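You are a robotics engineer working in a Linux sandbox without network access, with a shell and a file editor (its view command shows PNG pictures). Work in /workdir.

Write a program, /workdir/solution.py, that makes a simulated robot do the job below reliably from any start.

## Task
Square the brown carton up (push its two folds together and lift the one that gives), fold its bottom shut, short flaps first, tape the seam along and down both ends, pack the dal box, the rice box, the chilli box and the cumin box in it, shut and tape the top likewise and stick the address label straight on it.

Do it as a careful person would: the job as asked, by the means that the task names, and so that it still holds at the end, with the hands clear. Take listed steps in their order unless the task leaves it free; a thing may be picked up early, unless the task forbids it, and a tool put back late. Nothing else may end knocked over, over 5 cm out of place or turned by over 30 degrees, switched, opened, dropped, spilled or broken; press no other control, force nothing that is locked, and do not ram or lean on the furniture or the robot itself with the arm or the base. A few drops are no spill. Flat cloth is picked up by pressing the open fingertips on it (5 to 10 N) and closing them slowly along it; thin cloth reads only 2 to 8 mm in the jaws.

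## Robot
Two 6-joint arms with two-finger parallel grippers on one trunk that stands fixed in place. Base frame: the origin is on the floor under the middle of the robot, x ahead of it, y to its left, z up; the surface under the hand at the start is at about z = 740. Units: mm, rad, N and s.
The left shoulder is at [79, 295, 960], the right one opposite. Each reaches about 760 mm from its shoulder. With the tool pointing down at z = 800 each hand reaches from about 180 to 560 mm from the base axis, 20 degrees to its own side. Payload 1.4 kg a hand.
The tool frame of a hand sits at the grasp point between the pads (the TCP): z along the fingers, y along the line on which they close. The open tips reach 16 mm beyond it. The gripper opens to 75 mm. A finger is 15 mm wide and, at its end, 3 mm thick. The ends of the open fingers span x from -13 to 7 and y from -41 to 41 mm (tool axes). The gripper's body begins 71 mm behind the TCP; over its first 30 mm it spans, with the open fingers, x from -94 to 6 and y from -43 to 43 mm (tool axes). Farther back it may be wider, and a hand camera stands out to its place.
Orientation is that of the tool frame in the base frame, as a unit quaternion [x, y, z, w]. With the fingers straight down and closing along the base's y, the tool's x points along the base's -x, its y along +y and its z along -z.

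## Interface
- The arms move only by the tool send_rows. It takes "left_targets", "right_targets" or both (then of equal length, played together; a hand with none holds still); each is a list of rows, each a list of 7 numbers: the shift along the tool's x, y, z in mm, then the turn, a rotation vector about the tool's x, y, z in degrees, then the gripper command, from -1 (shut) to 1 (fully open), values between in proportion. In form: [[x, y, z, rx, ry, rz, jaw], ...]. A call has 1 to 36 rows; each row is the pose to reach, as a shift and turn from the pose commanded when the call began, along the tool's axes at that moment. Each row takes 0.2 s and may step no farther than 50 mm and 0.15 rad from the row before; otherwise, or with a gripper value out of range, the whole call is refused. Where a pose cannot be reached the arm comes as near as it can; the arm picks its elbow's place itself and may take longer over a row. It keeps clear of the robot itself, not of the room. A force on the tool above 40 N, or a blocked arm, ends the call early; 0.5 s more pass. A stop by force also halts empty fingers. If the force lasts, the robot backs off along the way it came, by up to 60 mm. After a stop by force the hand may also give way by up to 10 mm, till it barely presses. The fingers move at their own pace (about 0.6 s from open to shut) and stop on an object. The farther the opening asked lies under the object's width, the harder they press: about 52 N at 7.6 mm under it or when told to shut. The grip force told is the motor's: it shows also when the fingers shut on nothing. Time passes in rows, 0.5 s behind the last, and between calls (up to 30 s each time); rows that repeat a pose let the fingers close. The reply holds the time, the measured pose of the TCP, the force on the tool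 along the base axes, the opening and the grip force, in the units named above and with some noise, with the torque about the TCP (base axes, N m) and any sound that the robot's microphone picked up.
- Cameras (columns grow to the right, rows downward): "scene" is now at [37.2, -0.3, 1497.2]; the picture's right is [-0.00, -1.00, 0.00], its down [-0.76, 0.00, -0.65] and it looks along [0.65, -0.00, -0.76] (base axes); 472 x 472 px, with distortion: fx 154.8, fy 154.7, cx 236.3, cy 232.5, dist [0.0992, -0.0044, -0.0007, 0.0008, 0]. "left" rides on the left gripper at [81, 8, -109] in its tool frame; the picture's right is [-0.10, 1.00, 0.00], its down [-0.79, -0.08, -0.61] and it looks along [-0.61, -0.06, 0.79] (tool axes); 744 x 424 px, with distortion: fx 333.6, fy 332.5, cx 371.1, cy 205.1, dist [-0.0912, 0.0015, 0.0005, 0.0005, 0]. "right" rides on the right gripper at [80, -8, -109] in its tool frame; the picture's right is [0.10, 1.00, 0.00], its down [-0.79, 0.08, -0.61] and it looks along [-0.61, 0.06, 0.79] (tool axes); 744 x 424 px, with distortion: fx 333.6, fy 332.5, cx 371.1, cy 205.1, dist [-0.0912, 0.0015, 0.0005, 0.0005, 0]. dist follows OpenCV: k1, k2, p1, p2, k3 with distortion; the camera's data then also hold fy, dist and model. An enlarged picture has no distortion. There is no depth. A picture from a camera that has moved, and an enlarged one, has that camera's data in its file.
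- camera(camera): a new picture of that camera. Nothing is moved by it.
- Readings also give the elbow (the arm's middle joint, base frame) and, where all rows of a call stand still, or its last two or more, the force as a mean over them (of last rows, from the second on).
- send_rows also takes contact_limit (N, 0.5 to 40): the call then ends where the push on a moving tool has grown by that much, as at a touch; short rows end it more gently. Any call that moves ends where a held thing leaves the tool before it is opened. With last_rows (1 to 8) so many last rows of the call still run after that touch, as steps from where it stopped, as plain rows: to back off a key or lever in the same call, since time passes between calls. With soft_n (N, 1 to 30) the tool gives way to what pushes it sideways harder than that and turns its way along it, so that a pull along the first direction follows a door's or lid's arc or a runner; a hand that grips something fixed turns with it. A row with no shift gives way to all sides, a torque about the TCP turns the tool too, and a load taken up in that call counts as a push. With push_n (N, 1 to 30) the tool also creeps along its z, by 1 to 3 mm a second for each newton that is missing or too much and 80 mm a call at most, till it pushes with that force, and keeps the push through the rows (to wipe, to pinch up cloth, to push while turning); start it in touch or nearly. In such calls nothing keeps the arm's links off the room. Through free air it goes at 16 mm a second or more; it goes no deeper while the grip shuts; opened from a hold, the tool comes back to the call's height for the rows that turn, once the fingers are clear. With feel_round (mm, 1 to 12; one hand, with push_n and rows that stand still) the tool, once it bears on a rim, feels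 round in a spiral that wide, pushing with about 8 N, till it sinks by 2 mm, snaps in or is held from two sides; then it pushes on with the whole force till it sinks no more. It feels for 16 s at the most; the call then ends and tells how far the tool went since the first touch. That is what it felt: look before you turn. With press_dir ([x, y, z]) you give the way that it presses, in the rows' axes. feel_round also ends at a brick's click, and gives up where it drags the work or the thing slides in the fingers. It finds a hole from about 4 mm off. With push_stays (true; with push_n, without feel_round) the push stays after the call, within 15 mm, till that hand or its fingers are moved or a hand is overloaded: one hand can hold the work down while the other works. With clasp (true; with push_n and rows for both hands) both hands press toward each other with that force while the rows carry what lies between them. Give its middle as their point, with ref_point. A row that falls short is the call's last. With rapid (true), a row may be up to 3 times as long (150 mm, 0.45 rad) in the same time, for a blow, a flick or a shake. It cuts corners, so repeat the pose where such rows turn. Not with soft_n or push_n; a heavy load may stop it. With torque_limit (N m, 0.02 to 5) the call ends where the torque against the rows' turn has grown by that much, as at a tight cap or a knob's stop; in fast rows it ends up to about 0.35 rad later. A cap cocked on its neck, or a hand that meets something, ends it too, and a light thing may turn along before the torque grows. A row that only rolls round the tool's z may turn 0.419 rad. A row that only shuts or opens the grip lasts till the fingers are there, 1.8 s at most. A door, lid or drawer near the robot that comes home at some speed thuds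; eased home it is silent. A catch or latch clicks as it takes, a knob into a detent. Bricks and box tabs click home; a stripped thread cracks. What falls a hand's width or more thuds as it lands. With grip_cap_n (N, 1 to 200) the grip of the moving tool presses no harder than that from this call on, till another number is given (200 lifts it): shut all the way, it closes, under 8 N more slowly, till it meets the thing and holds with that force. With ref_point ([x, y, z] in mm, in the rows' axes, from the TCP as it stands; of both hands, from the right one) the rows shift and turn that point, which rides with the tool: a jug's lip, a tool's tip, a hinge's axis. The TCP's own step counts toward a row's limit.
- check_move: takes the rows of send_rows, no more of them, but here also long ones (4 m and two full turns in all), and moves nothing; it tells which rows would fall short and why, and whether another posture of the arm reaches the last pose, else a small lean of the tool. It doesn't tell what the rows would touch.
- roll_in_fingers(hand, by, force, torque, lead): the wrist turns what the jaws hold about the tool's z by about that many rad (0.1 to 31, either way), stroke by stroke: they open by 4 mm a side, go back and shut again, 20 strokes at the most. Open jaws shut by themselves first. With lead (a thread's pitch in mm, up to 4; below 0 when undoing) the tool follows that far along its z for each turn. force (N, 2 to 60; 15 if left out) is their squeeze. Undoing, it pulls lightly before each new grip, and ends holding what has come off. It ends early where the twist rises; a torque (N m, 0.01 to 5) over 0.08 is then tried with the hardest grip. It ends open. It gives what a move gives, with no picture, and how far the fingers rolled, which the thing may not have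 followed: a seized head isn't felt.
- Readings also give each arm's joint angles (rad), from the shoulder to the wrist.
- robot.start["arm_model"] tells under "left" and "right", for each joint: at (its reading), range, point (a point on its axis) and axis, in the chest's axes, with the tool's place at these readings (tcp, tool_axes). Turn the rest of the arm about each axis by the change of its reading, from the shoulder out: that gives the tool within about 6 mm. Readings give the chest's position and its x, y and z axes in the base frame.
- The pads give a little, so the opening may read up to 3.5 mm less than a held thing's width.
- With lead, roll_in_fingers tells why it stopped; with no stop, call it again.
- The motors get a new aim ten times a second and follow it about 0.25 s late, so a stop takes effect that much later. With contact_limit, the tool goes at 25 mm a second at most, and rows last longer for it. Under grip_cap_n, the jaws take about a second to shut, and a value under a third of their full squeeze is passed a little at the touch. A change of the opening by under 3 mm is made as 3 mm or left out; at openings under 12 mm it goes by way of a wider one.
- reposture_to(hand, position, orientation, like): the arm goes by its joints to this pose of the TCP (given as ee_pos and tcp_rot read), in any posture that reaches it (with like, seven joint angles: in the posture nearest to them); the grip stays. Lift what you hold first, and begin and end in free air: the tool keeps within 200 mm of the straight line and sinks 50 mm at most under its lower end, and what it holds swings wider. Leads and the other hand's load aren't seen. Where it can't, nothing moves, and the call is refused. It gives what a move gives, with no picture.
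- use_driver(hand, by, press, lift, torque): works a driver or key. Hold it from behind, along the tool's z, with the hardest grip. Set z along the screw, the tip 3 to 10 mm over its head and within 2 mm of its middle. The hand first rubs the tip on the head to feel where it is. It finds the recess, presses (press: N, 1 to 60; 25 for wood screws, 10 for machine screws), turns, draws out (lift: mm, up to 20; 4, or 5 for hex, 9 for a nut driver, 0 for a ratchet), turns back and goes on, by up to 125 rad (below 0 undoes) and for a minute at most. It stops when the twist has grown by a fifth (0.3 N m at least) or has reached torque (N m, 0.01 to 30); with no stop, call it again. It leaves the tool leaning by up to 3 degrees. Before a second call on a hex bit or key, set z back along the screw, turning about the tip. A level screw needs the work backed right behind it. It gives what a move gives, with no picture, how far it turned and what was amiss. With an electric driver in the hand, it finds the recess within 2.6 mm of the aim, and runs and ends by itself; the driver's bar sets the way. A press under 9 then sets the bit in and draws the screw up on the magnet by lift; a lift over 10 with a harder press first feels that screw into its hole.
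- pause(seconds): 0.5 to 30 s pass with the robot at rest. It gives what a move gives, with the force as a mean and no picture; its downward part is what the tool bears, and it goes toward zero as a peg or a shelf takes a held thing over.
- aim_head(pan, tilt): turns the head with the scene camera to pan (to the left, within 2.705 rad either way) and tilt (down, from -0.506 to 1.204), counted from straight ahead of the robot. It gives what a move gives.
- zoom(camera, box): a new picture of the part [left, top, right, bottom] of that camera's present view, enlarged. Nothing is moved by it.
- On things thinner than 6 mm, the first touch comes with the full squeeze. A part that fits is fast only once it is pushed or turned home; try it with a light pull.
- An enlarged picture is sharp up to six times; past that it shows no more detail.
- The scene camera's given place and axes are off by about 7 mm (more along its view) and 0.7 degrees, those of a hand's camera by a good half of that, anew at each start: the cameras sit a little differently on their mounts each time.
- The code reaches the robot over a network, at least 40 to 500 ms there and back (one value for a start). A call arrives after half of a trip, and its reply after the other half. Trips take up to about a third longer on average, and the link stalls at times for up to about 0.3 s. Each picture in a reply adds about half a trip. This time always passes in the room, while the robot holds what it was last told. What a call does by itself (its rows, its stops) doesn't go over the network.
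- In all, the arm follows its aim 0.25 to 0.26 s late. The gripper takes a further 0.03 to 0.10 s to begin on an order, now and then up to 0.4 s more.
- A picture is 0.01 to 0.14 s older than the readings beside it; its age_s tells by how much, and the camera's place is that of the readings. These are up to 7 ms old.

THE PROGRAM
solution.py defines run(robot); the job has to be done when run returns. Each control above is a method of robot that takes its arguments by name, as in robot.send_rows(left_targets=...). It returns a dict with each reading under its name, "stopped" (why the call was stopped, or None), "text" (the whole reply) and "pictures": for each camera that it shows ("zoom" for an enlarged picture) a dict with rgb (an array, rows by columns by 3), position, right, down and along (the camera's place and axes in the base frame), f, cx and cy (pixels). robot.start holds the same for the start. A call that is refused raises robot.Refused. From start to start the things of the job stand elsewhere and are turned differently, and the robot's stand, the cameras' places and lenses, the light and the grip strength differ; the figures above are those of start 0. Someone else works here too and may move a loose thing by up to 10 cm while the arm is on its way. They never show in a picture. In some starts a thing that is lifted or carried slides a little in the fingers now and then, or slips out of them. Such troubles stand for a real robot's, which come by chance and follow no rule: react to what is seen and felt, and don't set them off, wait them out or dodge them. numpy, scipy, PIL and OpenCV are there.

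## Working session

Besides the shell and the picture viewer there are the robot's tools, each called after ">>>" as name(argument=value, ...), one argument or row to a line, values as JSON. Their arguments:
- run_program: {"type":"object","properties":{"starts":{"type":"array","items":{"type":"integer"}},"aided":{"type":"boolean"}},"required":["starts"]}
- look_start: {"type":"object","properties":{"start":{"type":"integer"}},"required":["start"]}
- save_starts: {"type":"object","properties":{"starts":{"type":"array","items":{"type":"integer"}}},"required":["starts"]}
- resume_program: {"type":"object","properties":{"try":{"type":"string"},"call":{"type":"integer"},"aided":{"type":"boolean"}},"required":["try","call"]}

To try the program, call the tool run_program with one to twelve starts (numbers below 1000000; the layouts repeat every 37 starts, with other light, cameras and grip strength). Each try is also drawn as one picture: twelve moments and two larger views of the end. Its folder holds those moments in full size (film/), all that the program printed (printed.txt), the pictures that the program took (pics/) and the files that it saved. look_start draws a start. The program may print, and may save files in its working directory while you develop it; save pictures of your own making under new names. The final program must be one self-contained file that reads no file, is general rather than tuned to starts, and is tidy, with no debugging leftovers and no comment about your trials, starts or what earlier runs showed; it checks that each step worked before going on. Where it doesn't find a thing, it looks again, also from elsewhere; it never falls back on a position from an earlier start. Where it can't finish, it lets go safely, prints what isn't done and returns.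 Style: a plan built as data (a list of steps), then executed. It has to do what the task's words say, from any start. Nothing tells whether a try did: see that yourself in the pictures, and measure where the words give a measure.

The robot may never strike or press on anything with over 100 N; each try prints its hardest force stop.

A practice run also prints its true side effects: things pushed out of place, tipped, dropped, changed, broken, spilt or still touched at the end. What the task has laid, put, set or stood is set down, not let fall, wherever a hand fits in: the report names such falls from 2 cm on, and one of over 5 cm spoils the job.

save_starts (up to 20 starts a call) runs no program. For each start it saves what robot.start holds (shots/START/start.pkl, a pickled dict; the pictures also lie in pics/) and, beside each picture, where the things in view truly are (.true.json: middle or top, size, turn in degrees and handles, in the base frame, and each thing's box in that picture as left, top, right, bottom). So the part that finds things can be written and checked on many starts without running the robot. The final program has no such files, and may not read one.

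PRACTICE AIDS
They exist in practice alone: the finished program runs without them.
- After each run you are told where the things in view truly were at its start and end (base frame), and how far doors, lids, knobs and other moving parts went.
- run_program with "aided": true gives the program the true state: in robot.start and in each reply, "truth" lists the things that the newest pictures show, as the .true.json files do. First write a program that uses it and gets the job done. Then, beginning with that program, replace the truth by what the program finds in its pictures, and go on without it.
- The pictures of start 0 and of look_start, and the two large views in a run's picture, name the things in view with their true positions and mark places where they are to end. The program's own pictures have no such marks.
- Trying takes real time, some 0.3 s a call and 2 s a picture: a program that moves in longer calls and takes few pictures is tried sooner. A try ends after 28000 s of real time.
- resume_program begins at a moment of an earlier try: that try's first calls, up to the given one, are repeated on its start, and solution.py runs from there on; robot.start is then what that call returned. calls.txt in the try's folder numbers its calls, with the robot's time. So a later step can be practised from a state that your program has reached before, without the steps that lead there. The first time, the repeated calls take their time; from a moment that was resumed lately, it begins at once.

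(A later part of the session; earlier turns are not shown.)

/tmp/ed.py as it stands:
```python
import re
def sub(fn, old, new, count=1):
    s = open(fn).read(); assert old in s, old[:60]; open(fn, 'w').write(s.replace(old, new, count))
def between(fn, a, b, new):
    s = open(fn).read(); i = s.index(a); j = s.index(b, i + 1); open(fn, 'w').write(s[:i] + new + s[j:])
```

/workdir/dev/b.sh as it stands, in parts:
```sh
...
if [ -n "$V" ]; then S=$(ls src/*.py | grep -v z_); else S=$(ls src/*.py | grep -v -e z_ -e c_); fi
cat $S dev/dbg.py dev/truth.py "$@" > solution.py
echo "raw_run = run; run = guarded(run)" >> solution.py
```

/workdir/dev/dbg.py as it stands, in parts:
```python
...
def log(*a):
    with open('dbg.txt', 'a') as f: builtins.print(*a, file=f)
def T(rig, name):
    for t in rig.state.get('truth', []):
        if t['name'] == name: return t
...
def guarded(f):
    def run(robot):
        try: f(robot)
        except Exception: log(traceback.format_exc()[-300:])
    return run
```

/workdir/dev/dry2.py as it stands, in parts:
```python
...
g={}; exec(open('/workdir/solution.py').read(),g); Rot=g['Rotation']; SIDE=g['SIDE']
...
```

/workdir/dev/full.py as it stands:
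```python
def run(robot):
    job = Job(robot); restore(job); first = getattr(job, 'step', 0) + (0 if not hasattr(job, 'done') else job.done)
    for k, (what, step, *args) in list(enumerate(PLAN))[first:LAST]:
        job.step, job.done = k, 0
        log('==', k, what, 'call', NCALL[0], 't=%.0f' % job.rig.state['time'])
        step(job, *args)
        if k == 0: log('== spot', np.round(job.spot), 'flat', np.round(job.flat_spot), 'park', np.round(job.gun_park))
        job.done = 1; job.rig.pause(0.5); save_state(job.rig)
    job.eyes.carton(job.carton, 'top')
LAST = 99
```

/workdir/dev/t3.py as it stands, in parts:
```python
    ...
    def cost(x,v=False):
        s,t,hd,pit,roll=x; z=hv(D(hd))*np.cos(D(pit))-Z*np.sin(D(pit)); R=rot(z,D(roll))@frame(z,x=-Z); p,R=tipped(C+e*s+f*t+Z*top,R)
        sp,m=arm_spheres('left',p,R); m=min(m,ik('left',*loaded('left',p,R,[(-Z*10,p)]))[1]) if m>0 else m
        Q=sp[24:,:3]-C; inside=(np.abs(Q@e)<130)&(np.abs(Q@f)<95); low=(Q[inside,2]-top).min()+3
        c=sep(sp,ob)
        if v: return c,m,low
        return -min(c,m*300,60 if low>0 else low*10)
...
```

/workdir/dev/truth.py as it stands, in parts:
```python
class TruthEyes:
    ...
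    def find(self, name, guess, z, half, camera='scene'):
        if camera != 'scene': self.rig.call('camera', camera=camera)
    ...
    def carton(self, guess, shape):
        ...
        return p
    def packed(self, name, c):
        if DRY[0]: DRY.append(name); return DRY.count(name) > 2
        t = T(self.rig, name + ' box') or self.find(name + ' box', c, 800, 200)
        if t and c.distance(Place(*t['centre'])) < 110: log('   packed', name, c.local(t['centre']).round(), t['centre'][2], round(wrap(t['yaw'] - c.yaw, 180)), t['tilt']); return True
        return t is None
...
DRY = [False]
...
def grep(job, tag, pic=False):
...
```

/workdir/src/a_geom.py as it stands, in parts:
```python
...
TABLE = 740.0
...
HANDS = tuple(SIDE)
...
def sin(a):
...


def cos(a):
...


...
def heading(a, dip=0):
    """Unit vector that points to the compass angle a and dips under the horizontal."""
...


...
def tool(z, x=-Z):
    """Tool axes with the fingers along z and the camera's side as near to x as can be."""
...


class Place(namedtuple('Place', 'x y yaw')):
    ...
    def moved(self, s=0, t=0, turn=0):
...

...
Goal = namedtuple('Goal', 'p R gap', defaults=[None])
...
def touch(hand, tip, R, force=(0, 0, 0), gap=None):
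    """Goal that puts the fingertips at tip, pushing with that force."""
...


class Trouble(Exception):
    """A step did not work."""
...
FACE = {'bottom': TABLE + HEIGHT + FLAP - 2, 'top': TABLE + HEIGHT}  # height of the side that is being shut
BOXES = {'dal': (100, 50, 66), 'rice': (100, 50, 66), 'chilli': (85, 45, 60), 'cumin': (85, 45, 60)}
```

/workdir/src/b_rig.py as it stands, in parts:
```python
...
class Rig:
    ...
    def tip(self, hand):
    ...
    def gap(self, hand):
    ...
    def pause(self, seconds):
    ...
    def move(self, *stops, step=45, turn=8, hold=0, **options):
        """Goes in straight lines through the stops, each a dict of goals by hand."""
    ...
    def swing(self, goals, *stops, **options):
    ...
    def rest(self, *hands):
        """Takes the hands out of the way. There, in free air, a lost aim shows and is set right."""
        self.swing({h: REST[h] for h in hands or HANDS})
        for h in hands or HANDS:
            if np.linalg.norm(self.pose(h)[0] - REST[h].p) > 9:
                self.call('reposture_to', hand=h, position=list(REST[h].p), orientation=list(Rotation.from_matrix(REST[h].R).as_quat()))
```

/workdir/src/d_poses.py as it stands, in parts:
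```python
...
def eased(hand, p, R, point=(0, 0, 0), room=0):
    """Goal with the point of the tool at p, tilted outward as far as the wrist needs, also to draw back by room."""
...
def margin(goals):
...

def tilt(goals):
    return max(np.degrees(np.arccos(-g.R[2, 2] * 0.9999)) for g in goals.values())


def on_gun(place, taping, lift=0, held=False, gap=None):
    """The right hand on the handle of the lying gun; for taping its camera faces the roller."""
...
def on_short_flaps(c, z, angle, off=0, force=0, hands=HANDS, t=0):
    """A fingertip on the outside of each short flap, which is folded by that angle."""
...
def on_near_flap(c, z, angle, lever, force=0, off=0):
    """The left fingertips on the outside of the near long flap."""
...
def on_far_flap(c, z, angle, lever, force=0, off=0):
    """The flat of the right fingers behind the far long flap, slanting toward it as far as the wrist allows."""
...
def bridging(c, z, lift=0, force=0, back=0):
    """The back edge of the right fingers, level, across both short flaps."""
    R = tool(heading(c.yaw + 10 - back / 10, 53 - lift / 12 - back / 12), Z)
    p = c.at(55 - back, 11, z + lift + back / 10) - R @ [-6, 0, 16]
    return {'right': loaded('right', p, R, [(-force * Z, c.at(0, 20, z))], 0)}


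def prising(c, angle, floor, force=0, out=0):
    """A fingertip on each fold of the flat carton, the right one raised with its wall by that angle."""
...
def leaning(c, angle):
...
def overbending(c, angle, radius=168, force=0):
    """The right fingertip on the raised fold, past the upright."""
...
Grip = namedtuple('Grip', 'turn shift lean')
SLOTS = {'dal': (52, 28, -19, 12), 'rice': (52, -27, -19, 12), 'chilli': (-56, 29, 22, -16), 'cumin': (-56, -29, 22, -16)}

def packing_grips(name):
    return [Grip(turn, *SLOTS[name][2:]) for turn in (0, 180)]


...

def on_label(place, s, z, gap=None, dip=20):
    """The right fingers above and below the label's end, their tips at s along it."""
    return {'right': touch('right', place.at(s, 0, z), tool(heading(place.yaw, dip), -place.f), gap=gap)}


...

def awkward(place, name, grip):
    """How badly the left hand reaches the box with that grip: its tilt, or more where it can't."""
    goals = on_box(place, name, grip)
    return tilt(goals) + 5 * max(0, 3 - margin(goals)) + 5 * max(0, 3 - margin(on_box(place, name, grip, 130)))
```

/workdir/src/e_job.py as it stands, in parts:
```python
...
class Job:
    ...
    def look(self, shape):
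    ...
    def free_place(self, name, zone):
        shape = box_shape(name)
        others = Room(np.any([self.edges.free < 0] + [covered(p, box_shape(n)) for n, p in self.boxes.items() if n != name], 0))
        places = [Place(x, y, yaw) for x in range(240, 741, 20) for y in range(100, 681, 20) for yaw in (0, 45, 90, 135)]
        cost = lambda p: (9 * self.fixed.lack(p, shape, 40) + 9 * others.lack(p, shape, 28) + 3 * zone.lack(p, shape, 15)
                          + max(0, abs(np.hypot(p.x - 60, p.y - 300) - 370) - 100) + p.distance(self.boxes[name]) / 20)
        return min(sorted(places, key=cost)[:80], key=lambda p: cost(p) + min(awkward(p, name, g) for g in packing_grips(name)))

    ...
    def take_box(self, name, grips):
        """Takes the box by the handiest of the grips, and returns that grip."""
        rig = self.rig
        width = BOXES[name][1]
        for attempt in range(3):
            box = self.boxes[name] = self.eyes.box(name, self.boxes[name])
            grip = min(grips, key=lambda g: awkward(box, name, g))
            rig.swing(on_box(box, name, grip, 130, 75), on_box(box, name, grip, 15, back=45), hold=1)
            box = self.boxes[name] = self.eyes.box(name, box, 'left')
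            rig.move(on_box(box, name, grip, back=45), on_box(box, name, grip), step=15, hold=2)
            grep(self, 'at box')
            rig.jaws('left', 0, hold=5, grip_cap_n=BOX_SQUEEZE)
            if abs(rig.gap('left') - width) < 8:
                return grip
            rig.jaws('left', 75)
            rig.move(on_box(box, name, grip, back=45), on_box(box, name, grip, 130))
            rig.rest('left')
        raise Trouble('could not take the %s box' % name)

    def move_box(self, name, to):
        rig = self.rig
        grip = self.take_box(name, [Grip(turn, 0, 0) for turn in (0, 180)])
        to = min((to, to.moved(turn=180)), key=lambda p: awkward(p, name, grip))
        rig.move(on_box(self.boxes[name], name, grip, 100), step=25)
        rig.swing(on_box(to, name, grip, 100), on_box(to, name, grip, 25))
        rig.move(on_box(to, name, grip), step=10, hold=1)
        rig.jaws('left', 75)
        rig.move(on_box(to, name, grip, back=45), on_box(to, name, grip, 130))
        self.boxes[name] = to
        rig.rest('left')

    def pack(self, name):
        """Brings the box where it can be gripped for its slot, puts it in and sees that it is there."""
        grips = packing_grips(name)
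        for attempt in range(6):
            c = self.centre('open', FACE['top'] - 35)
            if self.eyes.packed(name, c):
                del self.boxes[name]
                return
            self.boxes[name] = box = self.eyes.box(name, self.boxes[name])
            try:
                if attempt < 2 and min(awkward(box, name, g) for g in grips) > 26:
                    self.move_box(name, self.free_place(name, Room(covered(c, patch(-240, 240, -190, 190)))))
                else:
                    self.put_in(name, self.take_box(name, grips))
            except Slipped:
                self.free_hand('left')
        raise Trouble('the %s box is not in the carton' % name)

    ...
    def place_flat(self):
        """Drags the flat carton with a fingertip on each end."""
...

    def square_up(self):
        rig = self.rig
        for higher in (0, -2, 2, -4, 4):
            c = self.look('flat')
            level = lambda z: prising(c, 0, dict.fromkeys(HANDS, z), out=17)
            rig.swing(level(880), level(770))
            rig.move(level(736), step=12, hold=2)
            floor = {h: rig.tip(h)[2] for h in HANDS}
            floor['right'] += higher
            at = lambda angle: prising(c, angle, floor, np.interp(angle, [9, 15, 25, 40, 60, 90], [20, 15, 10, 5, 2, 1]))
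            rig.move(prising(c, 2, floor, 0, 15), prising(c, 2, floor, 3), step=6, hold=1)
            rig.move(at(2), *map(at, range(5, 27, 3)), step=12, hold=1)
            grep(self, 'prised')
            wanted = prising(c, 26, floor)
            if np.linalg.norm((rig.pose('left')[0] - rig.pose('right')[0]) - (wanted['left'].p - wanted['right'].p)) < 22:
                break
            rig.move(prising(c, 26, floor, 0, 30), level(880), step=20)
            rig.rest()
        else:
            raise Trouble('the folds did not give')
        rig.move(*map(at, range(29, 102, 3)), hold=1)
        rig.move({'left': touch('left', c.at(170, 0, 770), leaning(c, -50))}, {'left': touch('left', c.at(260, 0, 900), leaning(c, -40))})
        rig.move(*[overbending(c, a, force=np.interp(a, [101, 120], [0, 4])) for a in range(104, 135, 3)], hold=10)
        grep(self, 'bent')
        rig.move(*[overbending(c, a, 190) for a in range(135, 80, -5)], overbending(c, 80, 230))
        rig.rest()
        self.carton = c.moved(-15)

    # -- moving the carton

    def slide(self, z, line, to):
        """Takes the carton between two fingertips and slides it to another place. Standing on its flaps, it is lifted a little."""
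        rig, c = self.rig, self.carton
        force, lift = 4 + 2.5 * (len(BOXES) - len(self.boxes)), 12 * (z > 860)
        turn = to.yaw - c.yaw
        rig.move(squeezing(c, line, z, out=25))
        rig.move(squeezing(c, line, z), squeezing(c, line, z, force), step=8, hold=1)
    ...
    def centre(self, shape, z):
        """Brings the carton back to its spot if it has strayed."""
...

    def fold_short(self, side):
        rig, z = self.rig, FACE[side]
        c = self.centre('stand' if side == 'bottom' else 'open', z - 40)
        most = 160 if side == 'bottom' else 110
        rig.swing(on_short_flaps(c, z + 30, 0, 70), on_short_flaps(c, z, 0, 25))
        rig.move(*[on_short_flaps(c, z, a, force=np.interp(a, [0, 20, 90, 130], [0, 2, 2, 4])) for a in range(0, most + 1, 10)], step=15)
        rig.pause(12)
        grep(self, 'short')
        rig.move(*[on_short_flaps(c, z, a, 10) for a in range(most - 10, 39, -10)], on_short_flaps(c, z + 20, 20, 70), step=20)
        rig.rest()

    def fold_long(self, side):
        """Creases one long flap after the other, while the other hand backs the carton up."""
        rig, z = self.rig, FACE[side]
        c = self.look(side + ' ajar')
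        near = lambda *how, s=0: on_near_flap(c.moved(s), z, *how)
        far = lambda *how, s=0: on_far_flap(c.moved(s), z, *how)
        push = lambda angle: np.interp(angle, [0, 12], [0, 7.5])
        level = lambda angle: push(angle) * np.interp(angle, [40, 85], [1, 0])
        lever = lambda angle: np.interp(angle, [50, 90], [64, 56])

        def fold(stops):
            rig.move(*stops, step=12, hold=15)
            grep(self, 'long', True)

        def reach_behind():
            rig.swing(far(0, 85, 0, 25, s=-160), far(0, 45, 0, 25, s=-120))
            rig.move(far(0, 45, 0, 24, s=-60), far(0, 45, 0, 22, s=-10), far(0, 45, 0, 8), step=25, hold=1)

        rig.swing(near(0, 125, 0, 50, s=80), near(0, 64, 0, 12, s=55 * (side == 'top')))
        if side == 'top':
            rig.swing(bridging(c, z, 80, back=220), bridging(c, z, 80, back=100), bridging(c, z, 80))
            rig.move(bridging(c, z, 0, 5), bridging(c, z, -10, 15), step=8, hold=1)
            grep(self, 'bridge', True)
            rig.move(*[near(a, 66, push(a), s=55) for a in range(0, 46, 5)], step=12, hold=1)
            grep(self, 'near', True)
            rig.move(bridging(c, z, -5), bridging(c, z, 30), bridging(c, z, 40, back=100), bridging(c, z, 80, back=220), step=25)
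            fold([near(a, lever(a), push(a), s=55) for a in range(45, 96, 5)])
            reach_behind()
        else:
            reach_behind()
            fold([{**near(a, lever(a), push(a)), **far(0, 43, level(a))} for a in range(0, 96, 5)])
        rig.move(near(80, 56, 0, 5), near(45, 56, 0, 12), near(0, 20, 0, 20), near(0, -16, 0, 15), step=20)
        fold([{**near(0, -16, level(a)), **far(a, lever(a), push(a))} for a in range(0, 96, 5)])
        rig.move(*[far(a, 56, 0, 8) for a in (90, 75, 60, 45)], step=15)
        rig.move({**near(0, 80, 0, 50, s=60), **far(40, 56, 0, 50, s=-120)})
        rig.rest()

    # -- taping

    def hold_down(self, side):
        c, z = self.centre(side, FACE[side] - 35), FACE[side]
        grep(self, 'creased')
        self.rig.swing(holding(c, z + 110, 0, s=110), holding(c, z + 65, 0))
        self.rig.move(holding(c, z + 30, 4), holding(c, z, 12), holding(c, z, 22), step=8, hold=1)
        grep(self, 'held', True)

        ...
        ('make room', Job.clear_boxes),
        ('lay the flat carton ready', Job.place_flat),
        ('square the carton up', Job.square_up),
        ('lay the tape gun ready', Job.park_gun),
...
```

View /workdir/v/a.png

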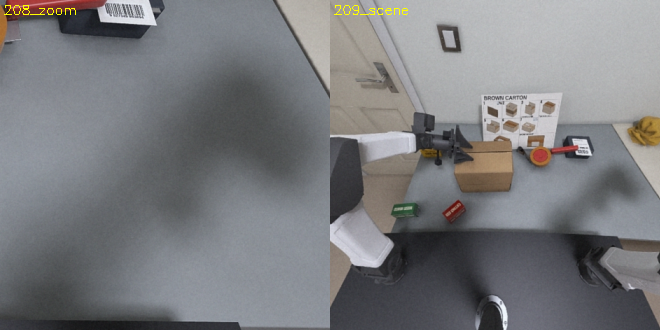

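```bash
cd /workdir; cat > /tmp/p.py <<'EOF'
exec(open('dev/ed.py').read())
J,P='src/e_job.py','src/d_poses.py'
between(J, "    def square_up(self):", "    # -- moving the carton", '''    def prise(self, higher, hardest):
        """Pushes the folds together and lifts the right one. Tells whether it gave."""
        rig, c = self.rig, self.carton
        level = lambda z: prising(c, 0, dict.fromkeys(HANDS, z), out=17)
        span = lambda: np.linalg.norm(rig.tip('left') - rig.tip('right'))
        rig.swing(level(880), level(770))
        rig.move(level(736), step=12, hold=2)
        floor = {h: rig.tip(h)[2] for h in HANDS}
        floor['right'] += higher
        at = lambda angle: prising(c, angle, floor, np.interp(angle, [9, 15, 32, 42, 60, 90], [hardest, hardest - 3, 13, 6, 2, 1]))
        rig.move(prising(c, 2, floor, 0, 15), prising(c, 2, floor, 3), prising(c, 2, floor, 10), step=6, hold=1)
        flat = span()
        grep(self, 'flat %.0f' % span())
        rig.move(at(2), *map(at, range(5, 18, 3)), step=12, hold=1)
        grep(self, 'p17 %.0f' % span())
        rig.move(*map(at, range(20, 33, 3)), step=12, hold=1)
        grep(self, 'p32 %.0f' % span())
        if span() > flat - 9:
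            rig.move(*map(at, range(29, 4, -6)), prising(c, 5, floor), prising(c, 5, floor, 0, 30), level(880), step=15)
            return False
        rig.move(*map(at, range(35, 60, 3)), hold=1)
        grep(self, 'p59 %.0f' % span())
        rig.move(*map(at, range(62, 102, 3)), hold=1)
        grep(self, 'p101 %.0f' % span())
        return True

    def overbend(self):
        """Takes the walls well past the upright, so that they spring back to it."""
        rig, c = self.rig, self.carton
        rig.move({'left': touch('left', c.at(170, 0, 770), leaning(c, -50))}, {'left': touch('left', c.at(260, 0, 900), leaning(c, -40))})
        rig.move(*[overbending(c, a, force=np.interp(a, [101, 120], [0, 4])) for a in range(104, 135, 3)], hold=10)
        grep(self, 'bent')
        rig.move(*[overbending(c, a, 190) for a in range(135, 80, -5)], overbending(c, 80, 230))

    def square_up(self):
        for higher, hardest in ((0, 20), (-2, 24), (2, 24), (0, 28), (-4, 24), (4, 24)):
            self.place_flat()
            if self.prise(higher, hardest):
                self.overbend()
            self.rig.rest()
            if self.eyes.squared(self.carton):
                self.carton = self.carton.moved(-15)
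                return
        raise Trouble('the folds did not give')

''')
sub(J, "        ('lay the flat carton ready', Job.place_flat),\n", "")
sub('dev/truth.py', "    def packed(", '''    def squared(self, c):
        self.find('brown carton inside', c, 860, 260); t = T(self.rig, 'brown carton left wall') or T(self.rig, 'brown carton back wall')
        return DRY[0] or abs(t['now'] - 90) < 30
    def packed(''')
between(J, "    def fold_short(self, side):", "    # -- taping", '''    def fold_short(self, side):
        """At the bottom the flaps are overbent and stay. At the top the boxes are in the way of that, so a hand keeps them down."""
        rig, z = self.rig, FACE[side]
        c = self.centre('stand' if side == 'bottom' else 'open', z - 40)
        most, t = (160, 0) if side == 'bottom' else (105, -20)
        on = lambda *how, **more: on_short_flaps(c, *how, t=t, **more)
        off = lambda *hands: rig.move(*[on(z, a, 10, hands=hands) for a in range(most - 10, 39, -10)], on(z + 20, 20, 70, hands=hands), step=20)
        rig.swing(on(z + 30, 0, 70), on(z, 0, 25))
        rig.move(*[on(z, a, force=np.interp(a, [0, 20, 90, 130], [0, 2, 2, 4])) for a in np.linspace(0, most, 1 + most // 10)], step=15)
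        rig.pause(12)
        grep(self, 'short')
        if side == 'bottom':
            off(*HANDS)
            rig.rest()
        else:
            off('right')
            rig.swing(bridging(c, z, 80, back=220), bridging(c, z, 80, back=100), bridging(c, z, 70, back=55))
            rig.move(bridging(c, z, 0, 3, 55), bridging(c, z, 0, 3), bridging(c, z, -15, 15), step=8, hold=1)
            grep(self, 'bridge', True)
            off('left')

    def fold_long(self, side):
        """Creases one long flap after the other, while the other hand backs the carton up."""
        rig, z = self.rig, FACE[side]
        c = self.look('bottom ajar') if side == 'bottom' else self.carton
        near = lambda *how, s=0: on_near_flap(c.moved(s), z, *how)
        far = lambda *how, s=0: on_far_flap(c.moved(s), z, *how)
        push = lambda angle: np.interp(angle, [0, 12], [0, 7.5])
        level = lambda angle: push(angle) * np.interp(angle, [40, 85], [1, 0])
        lever = lambda angle: np.interp(angle, [50, 90], [64, 56])

        def fold(stops):
            rig.move(*stops, step=12, hold=15)
            grep(self, 'long', True)

        first, s = (0, 0) if side == 'bottom' else (45, 40)
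        rig.swing(near(0, 125, 0, 50, s=80), near(0, 64, 0, 12, s=s))
        if side == 'top':
            rig.move(*[near(a, 64, push(a), s=s) for a in range(0, 46, 5)], step=12, hold=1)
            grep(self, 'near', True)
            rig.move({**near(45, 64, 5, s=s), **bridging(c, z, -5)}, bridging(c, z, 30), bridging(c, z, 40, back=100), bridging(c, z, 80, back=220), step=25)
        rig.swing(far(0, 85, 0, 25, s=-160), far(0, 45, 0, 25, s=-120))
        rig.move(far(0, 45, 0, 24, s=-60), far(0, 45, 0, 22, s=-10), far(0, 45, 0, 8), step=25, hold=1)
        grep(self, 'behind')
        fold([{**near(a, lever(a), push(a), s=s), **far(0, 43, level(a))} for a in range(first, 96, 5)])
        rig.move(near(80, 56, 0, 5, s=s), near(45, 56, 0, 12, s=s), near(0, 20, 0, 20), near(0, -16, 0, 15), step=20)
        fold([{**near(0, -16, level(a)), **far(a, lever(a), push(a))} for a in range(0, 96, 5)])
        rig.move(*[far(a, 56, 0, 8) for a in (90, 75, 60, 45)], step=15)
        rig.move({**near(0, 80, 0, 50, s=60), **far(40, 56, 0, 50, s=-120)})
        rig.rest()

''')
sub(P, "p = c.at(55 - back, 11,", "p = c.at(55 - back, 22,")
# boxes
between(P, "def packing_grips(name):", "def on_label", '''CARRYING_GRIPS = [Grip(turn, 0, lean) for lean in (0, 12, 24) for turn in (0, 180)]


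def packing_grips(name):
    return [Grip(turn, *SLOTS[name][2:]) for turn in (0, 180)]


def gripping(place, grip):
    along = heading(place.yaw + grip.turn)
    return tool(sin(grip.lean) * along - cos(grip.lean) * Z, along)


def on_box(place, name, grip, lift=0, gap=None, back=0):
    """The left fingers across a box, shifted and leaning along it, and drawn back along themselves."""
    R, half = gripping(place, grip), BOXES[name][2] / 2
    middle = R.T @ (-grip.shift * heading(place.yaw + grip.turn) - (half - 13) * Z)
    p, R, _ = eased('left', place.at(z=TABLE + half + lift), R, middle, 45 * (lift < 20))
    return {'left': Goal(p - back * R[:, 2], R, gap)}


def awkward(place, name, grip):
    """By how many degrees the left hand has to depart from that grip on the box, or more where it can't reach."""
    goals = on_box(place, name, grip)
    slant = np.degrees(np.arccos(0.9999 * goals['left'].R[:, 2] @ gripping(place, grip)[:, 2]))
    return slant + grip.lean / 10 + 5 * max(0, 3 - margin(goals)) + 5 * max(0, 3 - margin(on_box(place, name, grip, 130)))


''')
s=open(P).read(); s=s[:s.rindex("\n\ndef awkward")]; s=s.replace('''def tilt(goals):
    return max(np.degrees(np.arccos(-g.R[2, 2] * 0.9999)) for g in goals.values())


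''',''); open(P,'w').write(s)
sub(J, "        return min(sorted(places, key=cost)[:80], key=lambda p: cost(p) + min(awkward(p, name, g) for g in packing_grips(name)))",
"""        handy = lambda p, grips: min(awkward(p, name, grip) for grip in grips)
        return min(sorted(places, key=cost)[:120], key=lambda p: cost(p) + 3 * handy(p, CARRYING_GRIPS) + min(handy(p, packing_grips(name)), 40))""")
sub(J, "max(0, abs(np.hypot(p.x - 60, p.y - 300) - 370) - 100)", "max(0, abs(np.hypot(p.x - 60, p.y - 300) - 370) - 100) / 2\n                          + 4 * max(0, np.hypot(p.x - 60, p.y - 300) - 590)")
between(J, "        grip = self.take_box(name, [Grip(turn", "        rig.move(on_box(self.boxes[name], name, grip, 100)", '''        ways = lambda grip: [(awkward(p, name, grip), p) for p in (to, to.moved(turn=180))]
        grip = self.take_box(name, {grip: min(ways(grip))[0] for grip in CARRYING_GRIPS})
        to = min(ways(grip))[1]
''')
sub(J, "key=lambda g: awkward(box, name, g))", "key=lambda g: awkward(box, name, g) + grips[g])")
sub(J, '"""Takes the box by the handiest of the grips, and returns that grip."""', '"""Takes the box by the handiest of the grips, given with their handicaps, and returns that grip."""')
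sub(J, "self.take_box(name, grips))", "self.take_box(name, dict.fromkeys(grips, 0)))")
sub(J, "for g in grips) > 26", "for g in grips) > 14")
sub(J, "            if abs(rig.gap('left') - width) < 8:", "            grep(self, 'shut')\n            if width - 8 < rig.gap('left') < 70:")
sub(J, "            grep(self, 'at box')\n", "")
s=open('dev/dbg.py').read().replace("        except Exception: log(traceback.format_exc()[-300:])","        except Exception: log(traceback.format_exc()[-300:].replace('\\n', ' '))\n        try: robot.camera(camera='scene'); robot.aim_head(pan=2.5, tilt=0)\n        except Exception: pass"); open('dev/dbg.py','w').write(s)
EOF
python3 /tmp/p.py; dev/b.sh dev/full.py; for S in 7; do FACE=1 L=1 S=$S python3 dev/dry2.py 2>&1 | grep -v -e '^== [0-9]' -e 'low 7[12]' -e turn_round | tail -12 | cut -c1-200; done; dev/b.sh dev/full.py; sed -n 1,30p dev/dry2.py | cut -c1-220
```

```text
== spot [448.  41.  93.] flat [447.  66.  93.] park [ 360. -500. -106.]
  low 750 near 16 ['fold_short:342']
  low 822 near 14 ['fold_short:344', '<lambda>:331']
dry ok 1171 s 354 calls
"""dry2.py [run call] : runs solution.py against a kinematic stand-in; reports reach and clearances"""
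import sys,pickle,os,builtins,traceback,numpy as np
g={}; exec(open('/workdir/solution.py').read(),g); Rot=g['Rotation']; SIDE=g['SIDE']
SC=None
if os.environ.get('S'):
    import glob; f=glob.glob('/workdir/runs/*_start%s/scene.pkl'%os.environ['S']); f2=glob.glob('/workdir/runs/054_start%s/survey.pkl'%os.environ['S'])
    SC=pickle.load(open(f[0],'rb')) if f else pickle.load(open(f2[0],'rb'))[0][1] if f2 else None
def log(*a):
    if '!!' in str(a[0]) or os.environ.get('L') and '==' in str(a[0]): print(*a)
g['log']=log; g['save_state']=lambda r:None
def hand_pts(gap,h):
    P=[]
    for z,x0,t in ((16,-6,3),(0,-22,5),(-20,-42,13),(-40,-65,25),(-50,-94,28),(-65,-94,28)):
        for x in np.linspace(x0,7,4):
            for s in (1,-1): P+=[[x,s*min(gap/2+t,max(43,gap/2+t/2)),z],[x,s*gap/2,z]]
    P+=[[x,y,z] for x in np.linspace(-94,6,5) for y in (-43,-20,0,20,43) for z in (-70,-88)]
    P+=[[-44+30*np.cos(a),30*np.sin(a),z] for a in np.arange(0,6.28,0.785) for z in (-110,-140,-170,-195)]
    P+=[[x,8*SIDE[h]+y,z] for x in (65,95) for y in(-12,12) for z in (-105,-132)]+[[30,0,-120]]
    return np.array(P,float)
def body(h,p,R,gap):
    P=p+hand_pts(gap,h)@R.T; j=g['chain'](h,g['solve'](h,p,R)[0])[2]; a=[j[k][0] for k in (2,3,4)]
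    L=np.vstack([np.linspace(a[0],a[1],8),np.linspace(a[1],a[2],3)])
    return np.vstack([P,L]),np.r_[np.zeros(len(P)),np.full(len(L),35.)]
class Fake:
    class Refused(Exception): pass
    def __init__(s,aim,t): s.c={h:list(aim[h]) for h in aim}; s.t=t; s.n=0; s.start=s.rd(); s.rows=[]
    def rd(s):
        o={'time':s.t,'stopped':None,'text':'heard: rip','truth':g.get('DRYTRUTH',[])}
        for h,(p,R,gap) in s.c.items():
            o.update({h+'_ee_pos':list(p),h+'_tcp_rot':Rot.from_matrix(R).as_quat(),h+'_contact_force':[0,0,0],h+'_wrist_torque':[0,0,0],h+'_finger_gap':max(gap,{'left':46,'right':22}[h]),h+'_grip_force':0})
```

>>> run_program(
  starts=[0,3,7,17,20,24],
  aided=true,
)

```text
start 0: the program ran to its end; ended at 184 s after 78 calls; force stops 0; side effects: none; picture: runs/069_start0/film.png
truly, at the start (base frame, mm): dal box middle [422.0, 170.0, 773.0], turned 120.0 degrees; brown carton inside top [420.0, -44.0, 828.0], turned -83.0 degrees; rice box middle [521.0, 297.0, 773.0], turned 52.0 degrees; chilli box middle [383.0, 316.0, 770.0], turned 91.0 degrees; cumin box middle [666.0, 181.0, 770.0], turned -6.0 degrees; address label middle [777.0, -377.0, 815.0], turned -111.0 degrees; brown carton front bottom flap middle [371.0, -51.0, 742.0], turned to 0.0 degrees (shut 90.0, open 0.0); brown carton left bottom flap middle [371.0, -15.0, 749.0], turned to 0.0 degrees (shut 90.0, open 0.0); brown carton back bottom flap middle [393.0, -219.0, 752.0], turned to 0.0 degrees (shut 90.0, open 0.0); brown carton left wall middle [460.0, -4.0, 749.0], turned to 2.0 degrees (shut 90.0, open 0.0); brown carton back wall middle [486.0, -207.0, 752.0], turned to 178.0 degrees (shut 90.0, open 0.0); brown carton front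 top flap middle [557.0, -27.0, 742.0], turned to 0.0 degrees (shut 90.0, open 0.0); brown carton left top flap middle [549.0, 7.0, 749.0], turned to 0.0 degrees (shut 90.0, open 0.0); brown carton back top flap middle [579.0, -196.0, 752.0], turned to 0.0 degrees (shut 90.0, open 0.0)
truly, at the end (base frame, mm): brown carton middle [465.0, 43.0, 742.0], turned -84.0 degrees; dal box middle [407.0, 397.0, 773.0], turned -180.0 degrees; rice box middle [655.0, 245.0, 773.0], turned 91.0 degrees; chilli box middle [520.0, 414.0, 770.0], turned 0.0 degrees; cumin box middle [615.0, 361.0, 770.0], turned -85.0 degrees; address label middle [777.0, -377.0, 815.0], turned -111.0 degrees; red tape gun middle [538.0, -503.0, 769.0], turned 5.0 degrees
truly, parts that move: brown carton front bottom flap turns from 90 (shut) to 0 (open) degrees: 0 at the start, 0 to 0 on the way, 0 at the end; brown carton left bottom flap turns from 90 (shut) to 0 (open) degrees: 0 at the start, 0 to 0 on the way, -0 at the end; brown carton back bottom flap turns from 90 (shut) to 0 (open) degrees: 0 at the start, 0 to 0 on the way, 0 at the end; brown carton left wall turns from 90 (shut) to 0 (open) degrees: 2 at the start, 2 to 135 on the way, 80.3 at the end; brown carton back wall turns from 90 (shut) to 0 (open) degrees: 178 at the start, 45 to 178 on the way, 99.7 at the end; brown carton front top flap turns from 90 (shut) to 0 (open) degrees: 0 at the start, 0 to 0 on the way, 0 at the end; brown carton left top flap turns from 90 (shut) to 0 (open) degrees: 0 at the start, 0 to 0 on the way, -0 at the end; brown carton back top flap turns from 90 (shut) to 0 (open) degrees: 0 at the start, 0 to 0 on the way, 0 at the end

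start 3: the program ran to its end; ended at 236 s after 93 calls; force stops 0; side effects: none; picture: runs/069_start3/film.png
truly, at the start (base frame, mm): dal box middle [305.0, 189.0, 773.0], turned -86.0 degrees; brown carton inside top [407.0, -42.0, 828.0], turned -100.0 degrees; rice box middle [339.0, 346.0, 773.0], turned -19.0 degrees; chilli box middle [411.0, 143.0, 770.0], turned 146.0 degrees; cumin box middle [564.0, 138.0, 770.0], turned -87.0 degrees; address label middle [615.0, -417.0, 815.0], turned -117.0 degrees; brown carton back bottom flap middle [329.0, -201.0, 752.0], turned to 0.0 degrees (shut 90.0, open 0.0); brown carton front bottom flap middle [358.0, -34.0, 742.0], turned to 0.0 degrees (shut 90.0, open 0.0); brown carton left bottom flap middle [368.0, 0.0, 749.0], turned to 0.0 degrees (shut 90.0, open 0.0); brown carton back wall middle [422.0, -217.0, 752.0], turned to 178.0 degrees (shut 90.0, open 0.0); brown carton left wall middle [457.0, -15.0, 749.0], turned to 2.0 degrees (shut 90.0, open 0.0); brown carton back top flap middle [514.0, -233.0, 752.0], turned to 0.0 degrees (shut 90.0, open 0.0); brown carton front top flap middle [543.0, -66.0, 742.0], turned to 0.0 degrees (shut 90.0, open 0.0); brown carton left top flap middle [545.0, -31.0, 749.0], turned to 0.0 degrees (shut 90.0, open 0.0)
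truly, at the end (base frame, mm): brown carton middle [450.0, 44.0, 742.0], turned -85.0 degrees; dal box middle [616.0, 360.0, 773.0], turned 90.0 degrees; chilli box middle [259.0, 265.0, 770.0], turned -90.0 degrees; cumin box middle [244.0, 113.0, 770.0], turned 89.0 degrees; address label middle [615.0, -417.0, 815.0], turned -117.0 degrees; red tape gun middle [389.0, -514.0, 769.0], turned 7.0 degrees
truly, parts that move: brown carton back bottom flap turns from 90 (shut) to 0 (open) degrees: 0 at the start, 0 to 0 on the way, 0 at the end; brown carton front bottom flap turns from 90 (shut) to 0 (open) degrees: 0 at the start, 0 to 0 on the way, 0 at the end; brown carton left bottom flap turns from 90 (shut) to 0 (open) degrees: 0 at the start, 0 to 0 on the way, -0 at the end; brown carton back wall turns from 90 (shut) to 0 (open) degrees: 178 at the start, 45 to 178 on the way, 99 at the end; brown carton left wall turns from 90 (shut) to 0 (open) degrees: 2 at the start, 2 to 135 on the way, 81 at the end; brown carton back top flap turns from 90 (shut) to 0 (open) degrees: 0 at the start, 0 to 0 on the way, 0 at the end; brown carton front top flap turns from 90 (shut) to 0 (open) degrees: 0 at the start, 0 to 0 on the way, 0 at the end; brown carton left top flap turns from 90 (shut) to 0 (open) degrees: 0 at the start, 0 to 0 on the way, -0 at the end

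start 7: the program ran to its end; ended at 168 s after 72 calls; force stops 0; side effects: none; picture: runs/069_start7/film.png
truly, at the start (base frame, mm): dal box middle [325.0, 212.0, 773.0], turned 136.0 degrees; brown carton inside top [411.0, -1.0, 828.0], turned -85.0 degrees; rice box middle [560.0, 304.0, 773.0], turned 102.0 degrees; chilli box middle [635.0, 34.0, 770.0], turned -93.0 degrees; cumin box middle [468.0, 210.0, 770.0], turned 0.0 degrees; address label middle [659.0, -411.0, 815.0], turned -89.0 degrees; brown carton back bottom flap middle [378.0, -175.0, 752.0], turned to 0.0 degrees (shut 90.0, open 0.0); brown carton front bottom flap middle [362.0, -6.0, 742.0], turned to 0.0 degrees (shut 90.0, open 0.0); brown carton back wall middle [471.0, -166.0, 752.0], turned to 178.0 degrees (shut 90.0, open 0.0); brown carton left bottom flap middle [362.0, 30.0, 749.0], turned to 0.0 degrees (shut 90.0, open 0.0); brown carton left wall middle [452.0, 38.0, 749.0], turned to 2.0 degrees (shut 90.0, open 0.0); brown carton back top flap middle [565.0, -157.0, 752.0], turned to 0.0 degrees (shut 90.0, open 0.0); brown carton front top flap middle [549.0, 12.0, 742.0], turned to 0.0 degrees (shut 90.0, open 0.0); brown carton left top flap middle [541.0, 47.0, 749.0], turned to 0.0 degrees (shut 90.0, open 0.0); red tape gun middle [436.0, -494.0, 769.0], turned 12.0 degrees
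truly, at the end (base frame, mm): brown carton middle [459.0, 41.0, 742.0], turned -87.0 degrees; dal box middle [321.0, 422.0, 773.0], turned -180.0 degrees; brown carton inside top [414.0, 39.0, 828.0], turned -87.0 degrees; rice box middle [641.0, 307.0, 773.0], turned -88.0 degrees; chilli box middle [580.0, 424.0, 770.0], turned -45.0 degrees; cumin box middle [460.0, 443.0, 770.0], turned 2.0 degrees; address label middle [659.0, -411.0, 815.0], turned -89.0 degrees; red tape gun middle [436.0, -494.0, 769.0], turned 12.0 degrees
truly, parts that move: brown carton back bottom flap turns from 90 (shut) to 0 (open) degrees: 0 at the start, 0 to 0 on the way, 0 at the end; brown carton front bottom flap turns from 90 (shut) to 0 (open) degrees: 0 at the start, 0 to 0 on the way, 0 at the end; brown carton back wall turns from 90 (shut) to 0 (open) degrees: 178 at the start, 45 to 178 on the way, 99.8 at the end; brown carton left bottom flap turns from 90 (shut) to 0 (open) degrees: 0 at the start, 0 to 0 on the way, 0 at the end; brown carton left wall turns from 90 (shut) to 0 (open) degrees: 2 at the start, 2 to 135 on the way, 80.2 at the end; brown carton back top flap turns from 90 (shut) to 0 (open) degrees: 0 at the start, 0 to 0 on the way, 0 at the end; brown carton front top flap turns from 90 (shut) to 0 (open) degrees: 0 at the start, 0 to 0 on the way, 0 at the end; brown carton left top flap turns from 90 (shut) to 0 (open) degrees: 0 at the start, 0 to 0 on the way, 0 at the end

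start 17: the program ran to its end; ended at 156 s after 63 calls; force stops 0; side effects: none; picture: runs/069_start17/film.png
truly, at the start (base frame, mm): dal box middle [352.0, 357.0, 773.0], turned 149.0 degrees; brown carton inside top [457.0, 147.0, 828.0], turned -117.0 degrees; rice box middle [372.0, 510.0, 773.0], turned 170.0 degrees; chilli box middle [477.0, 361.0, 770.0], turned 113.0 degrees; cumin box middle [631.0, 359.0, 770.0], turned -28.0 degrees; address label middle [674.0, -233.0, 815.0], turned -88.0 degrees; brown carton back bottom flap middle [336.0, 18.0, 752.0], turned to 0.0 degrees (shut 90.0, open 0.0); brown carton right bottom flap middle [323.0, -15.0, 745.0], turned to -0.0 degrees (shut 90.0, open 0.0); brown carton back wall middle [419.0, -25.0, 752.0], turned to 178.0 degrees (shut 90.0, open 0.0); brown carton front bottom flap middle [413.0, 169.0, 742.0], turned to 0.0 degrees (shut 90.0, open 0.0); brown carton back top flap middle [503.0, -67.0, 752.0], turned to 0.0 degrees (shut 90.0, open 0.0); brown carton left bottom flap middle [433.0, 199.0, 749.0], turned to 0.0 degrees (shut 90.0, open 0.0); brown carton left wall middle [513.0, 158.0, 749.0], turned to 2.0 degrees (shut 90.0, open 0.0); brown carton front top flap middle [580.0, 84.0, 742.0], turned to 0.0 degrees (shut 90.0, open 0.0); brown carton left top flap middle [593.0, 117.0, 749.0], turned to 0.0 degrees (shut 90.0, open 0.0)
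truly, at the end (base frame, mm): brown carton middle [451.0, 77.0, 742.0], turned -90.0 degrees; dal box middle [480.0, 504.0, 773.0], turned -90.0 degrees; rice box middle [372.0, 510.0, 773.0], turned 170.0 degrees; chilli box middle [559.0, 484.0, 770.0], turned -89.0 degrees; cumin box middle [631.0, 359.0, 770.0], turned -28.0 degrees; address label middle [674.0, -233.0, 815.0], turned -88.0 degrees; red tape gun middle [395.0, -449.0, 769.0], turned 38.0 degrees; brown carton left bottom flap middle [361.0, 188.0, 828.0], turned to -0.0 degrees (shut 90.0, open 0.0)
truly, parts that move: brown carton back bottom flap turns from 90 (shut) to 0 (open) degrees: 0 at the start, 0 to 0 on the way, 0 at the end; brown carton right bottom flap turns from 90 (shut) to 0 (open) degrees: -0 at the start, -0 to -0 on the way, 0 at the end; brown carton back wall turns from 90 (shut) to 0 (open) degrees: 178 at the start, 45 to 178 on the way, 97.6 at the end; brown carton front bottom flap turns from 90 (shut) to 0 (open) degrees: 0 at the start, 0 to 0 on the way, 0 at the end; brown carton back top flap turns from 90 (shut) to 0 (open) degrees: 0 at the start, 0 to 0 on the way, 0 at the end; brown carton left bottom flap turns from 90 (shut) to 0 (open) degrees: 0 at the start, 0 to 0 on the way, -0 at the end; brown carton left wall turns from 90 (shut) to 0 (open) degrees: 2 at the start, 2 to 135 on the way, 82.4 at the end; brown carton front top flap turns from 90 (shut) to 0 (open) degrees: 0 at the start, 0 to 0 on the way, 0 at the end

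start 20: the program ran to its end; ended at 166 s after 69 calls; force stops 0; side effects: none; picture: runs/069_start20/film.png
truly, at the start (base frame, mm): dal box middle [292.0, 272.0, 773.0], turned -93.0 degrees; brown carton inside top [385.0, 90.0, 828.0], turned -122.0 degrees; rice box middle [362.0, 409.0, 773.0], turned 165.0 degrees; chilli box middle [222.0, 157.0, 770.0], turned 97.0 degrees; cumin box middle [649.0, 224.0, 770.0], turned 166.0 degrees; address label middle [647.0, -373.0, 815.0], turned -84.0 degrees; brown carton left bottom flap middle [365.0, 144.0, 749.0], turned to 0.0 degrees (shut 90.0, open 0.0); brown carton back bottom flap middle [253.0, -28.0, 752.0], turned to 0.0 degrees (shut 90.0, open 0.0); brown carton front bottom flap middle [343.0, 116.0, 742.0], turned to 0.0 degrees (shut 90.0, open 0.0); brown carton back wall middle [332.0, -78.0, 752.0], turned to 178.0 degrees (shut 90.0, open 0.0); brown carton left wall middle [441.0, 96.0, 749.0], turned to 2.0 degrees (shut 90.0, open 0.0); brown carton back top flap middle [412.0, -127.0, 752.0], turned to 0.0 degrees (shut 90.0, open 0.0); brown carton left top flap middle [517.0, 48.0, 749.0], turned to 0.0 degrees (shut 90.0, open 0.0); brown carton front top flap middle [502.0, 17.0, 742.0], turned to 0.0 degrees (shut 90.0, open 0.0)
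truly, at the end (base frame, mm): brown carton middle [445.0, 76.0, 742.0], turned -86.0 degrees; dal box middle [579.0, 433.0, 773.0], turned -93.0 degrees; rice box middle [279.0, 458.0, 773.0], turned 177.0 degrees; chilli box middle [222.0, 157.0, 770.0], turned 97.0 degrees; address label middle [647.0, -373.0, 815.0], turned -84.0 degrees; red tape gun middle [409.0, -481.0, 769.0], turned -6.0 degrees; brown carton left bottom flap middle [346.0, 178.0, 828.0], turned to 0.0 degrees (shut 90.0, open 0.0)
truly, parts that move: brown carton left bottom flap turns from 90 (shut) to 0 (open) degrees: 0 at the start, 0 to 0 on the way, 0 at the end; brown carton back bottom flap turns from 90 (shut) to 0 (open) degrees: 0 at the start, 0 to 0 on the way, 0 at the end; brown carton front bottom flap turns from 90 (shut) to 0 (open) degrees: 0 at the start, 0 to 0 on the way, 0 at the end; brown carton back wall turns from 90 (shut) to 0 (open) degrees: 178 at the start, 45 to 178 on the way, 98.1 at the end; brown carton left wall turns from 90 (shut) to 0 (open) degrees: 2 at the start, 2 to 135 on the way, 81.9 at the end; brown carton back top flap turns from 90 (shut) to 0 (open) degrees: 0 at the start, 0 to 0 on the way, 0 at the end; brown carton left top flap turns from 90 (shut) to 0 (open) degrees: 0 at the start, 0 to 0 on the way, 0 at the end; brown carton front top flap turns from 90 (shut) to 0 (open) degrees: 0 at the start, 0 to 0 on the way, 0 at the end

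start 24: the program ran to its end; ended at 172 s after 74 calls; force stops 0; side effects: none; picture: runs/069_start24/film.png
truly, at the start (base frame, mm): dal box middle [260.0, 369.0, 773.0], turned 92.0 degrees; brown carton inside top [417.0, 160.0, 828.0], turned -80.0 degrees; rice box middle [361.0, 415.0, 773.0], turned -115.0 degrees; chilli box middle [504.0, 368.0, 770.0], turned -142.0 degrees; cumin box middle [663.0, 381.0, 770.0], turned -92.0 degrees; address label middle [637.0, -240.0, 815.0], turned -106.0 degrees; brown carton back bottom flap middle [397.0, -15.0, 752.0], turned to 0.0 degrees (shut 90.0, open 0.0); brown carton left bottom flap middle [367.0, 187.0, 749.0], turned to 0.0 degrees (shut 90.0, open 0.0); brown carton front bottom flap middle [369.0, 152.0, 742.0], turned to 0.0 degrees (shut 90.0, open 0.0); brown carton back wall middle [490.0, 0.0, 752.0], turned to 178.0 degrees (shut 90.0, open 0.0); brown carton left wall middle [455.0, 202.0, 749.0], turned to 2.0 degrees (shut 90.0, open 0.0); brown carton left top flap middle [544.0, 217.0, 749.0], turned to 0.0 degrees (shut 90.0, open 0.0); brown carton back top flap middle [582.0, 16.0, 752.0], turned to 0.0 degrees (shut 90.0, open 0.0); brown carton front top flap middle [554.0, 183.0, 742.0], turned to 0.0 degrees (shut 90.0, open 0.0); red tape gun middle [393.0, -345.0, 769.0], turned 4.0 degrees
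truly, at the end (base frame, mm): brown carton middle [451.0, 66.0, 742.0], turned -85.0 degrees; dal box middle [273.0, 483.0, 773.0], turned 89.0 degrees; rice box middle [393.0, 488.0, 773.0], turned 179.0 degrees; chilli box middle [499.0, 486.0, 770.0], turned -91.0 degrees; cumin box middle [663.0, 381.0, 770.0], turned -92.0 degrees; address label middle [637.0, -240.0, 815.0], turned -106.0 degrees; red tape gun middle [394.0, -453.0, 769.0], turned 37.0 degrees
truly, parts that move: brown carton back bottom flap turns from 90 (shut) to 0 (open) degrees: 0 at the start, 0 to 0 on the way, 0 at the end; brown carton left bottom flap turns from 90 (shut) to 0 (open) degrees: 0 at the start, 0 to 0 on the way, -0 at the end; brown carton front bottom flap turns from 90 (shut) to 0 (open) degrees: 0 at the start, 0 to 0 on the way, 0 at the end; brown carton back wall turns from 90 (shut) to 0 (open) degrees: 178 at the start, 45 to 178 on the way, 97.4 at the end; brown carton left wall turns from 90 (shut) to 0 (open) degrees: 2 at the start, 2 to 135 on the way, 82.6 at the end; brown carton left top flap turns from 90 (shut) to 0 (open) degrees: 0 at the start, 0 to 0 on the way, -0 at the end; brown carton back top flap turns from 90 (shut) to 0 (open) degrees: 0 at the start, -0.8 to 0 on the way, -0.8 at the end; brown carton front top flap turns from 90 (shut) to 0 (open) degrees: 0 at the start, 0 to 0 on the way, 0 at the end
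```

```bash
cd /workdir; cat > dev/f.sh <<'EOF'
#!/bin/bash
grep -v 'heard: rip' | sed 's/  */ /g; s/\[ /[/g; s/,None//; s/\.0\b//g; s/\. / /g; s/\.\]/]/g' | cut -c1-${W:-190}
EOF
chmod +x dev/f.sh; tail -1 runs/069_start0/dbg.txt | tail -c 150; for s in 0 3 7 17 20 24; do echo -n "$s: "; grep -E '^(flat|p[0-9]+) ' runs/069_start$s/dbg.txt | sed -E 's/^(\w+ [0-9]+).*(lw:[0-9.]+)/\1 \2/; s/ t=.*//' | tr '\n' '|'; echo; done; grep -h -E '^(flat|p[0-9]+) ' runs/069_start7/dbg.txt | dev/f.sh; grep -h -E '^shut' runs/069_start*/dbg.txt | grep -o ' g[0-9]*' | tr '\n' ' '; grep -h -E '!!|##' runs/069_start*/dbg.txt | dev/f.sh | head -8
```

```text
ne 1148, in squared     return DRY[0] or abs(t['now'] - 90) < 30                          ~^^^^^^^ TypeError: 'NoneType' object is not subscriptable 
0: flat 404|p17 397 lw:13.6|p32 388 lw:31.2|p59 365 lw:54.6|p101 275 lw:98.6|
3: flat 405|p17 398 lw:13.4|p32 392 lw:28.6|p59 366 lw:54.9|p101 274 lw:100.2|
7: flat 405|p17 399 lw:13.3|p32 389 lw:31.6|p59 366 lw:54.6|p101 276 lw:98.9|
17: flat 407|p17 401 lw:12.3|p32 395 lw:26.9|p59 368 lw:55.4|p101 280 lw:98.8|
20: flat 405|p17 398 lw:14.2|p32 387 lw:31.5|p59 363 lw:54.1|p101 270 lw:98.8|
24: flat 405|p17 400 lw:13.4|p32 390 lw:30.6|p59 365 lw:54.7|p101 275 lw:98.6|
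flat 405 t=141 l tip[436 177 740] e[10 30 -7] F[-1 10 3] g0 | r tip[469 -226 749] e[14 -35 -12] F[0 -8 0] g0 i:([404,57,828],-86)
p17 399 t=144 l tip[437 174 741] e[16 46 -18] F[-2 15 3] g0 | r tip[462 -222 782] e[20 -56 -27] F[1 -14 0] g0 i:([402,55,828],-87) lw:13.3
p32 389 t=146 l tip[437 174 740] e[13 35 -12] F[-3 12 2] g0 | r tip[462 -204 830] e[13 -37 -8] F[1 -12 5] g0 i:([402,53,828],-86) lw:31.6
p59 366 t=148 l tip[438 175 740] e[2 10 -7] F[-1 1 0] g0 | r tip[468 -161 881] e[5 -10 -4] F[2 -4 1] g0 i:([416,54,829],-88) lw:54.6
p101 276 t=152 l tip[437 173 740] e[0 8 -8] F[-1 1 0] g0 | r tip[457 -40 915] e[2 -1 9] F[1 -1 2] g0 i:([416,50,831],-88) lw:98.9
 g44  g49  g44  g50  g50  g44  g44  g51  g51  g50  g50  g44  g50  g49  g44  g49  g49  g44  g44  g50  g50  g44  ## 98 right hand out of reach, approached as far as the arm can: row 4 (row 4: the arm would meet the robot's body; short by 3 mm and 0.017 rad)
 !! resync left [-3 1 -12]
 !! resync right [-4 -4 -14]
 ## 22 stopped in row 4 (left hand): the held thing left the tool; the comman
 ## 113 stopped in row 4 (left hand): the held thing left the tool; the comman
```

```bash
cd /workdir; cat > /tmp/p.py <<'EOF'
exec(open('dev/ed.py').read())
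sub('dev/truth.py', "        return DRY[0] or abs(t['now'] - 90) < 30", "        return DRY[0] or t is None or abs(t['now'] - 90) < 30")
sub('src/b_rig.py', "REST[h].p) > 9", "REST[h].p) > 22")
import re
s=open('src/e_job.py').read(); s=re.sub(r" *grep\(self, '(flat|p17|p59|p101) .*\n","",s)
s=s.replace("""        rig.move(at(2), *map(at, range(5, 18, 3)), step=12, hold=1)
        rig.move(*map(at, range(20, 33, 3)), step=12, hold=1)
""","""        rig.move(*map(at, range(2, 33, 3)), step=12, hold=2)
""").replace("""        rig.move(*map(at, range(35, 60, 3)), hold=1)
        rig.move(*map(at, range(62, 102, 3)), hold=1)
""","""        rig.move(*map(at, range(35, 102, 3)), hold=1)
""").replace("'p32 %.0f' % span()","'p32 %.0f' % (flat - span())").replace("            grep(self, 'shut')\n","")
open('src/e_job.py','w').write(s)
EOF
python3 /tmp/p.py; dev/b.sh dev/full.py;  FACE=1 L=1 S=7 python3 dev/dry2.py 2>&1 | tail -1; dev/b.sh dev/full.py
```

```text
dry ok 1169 s 352 calls
```

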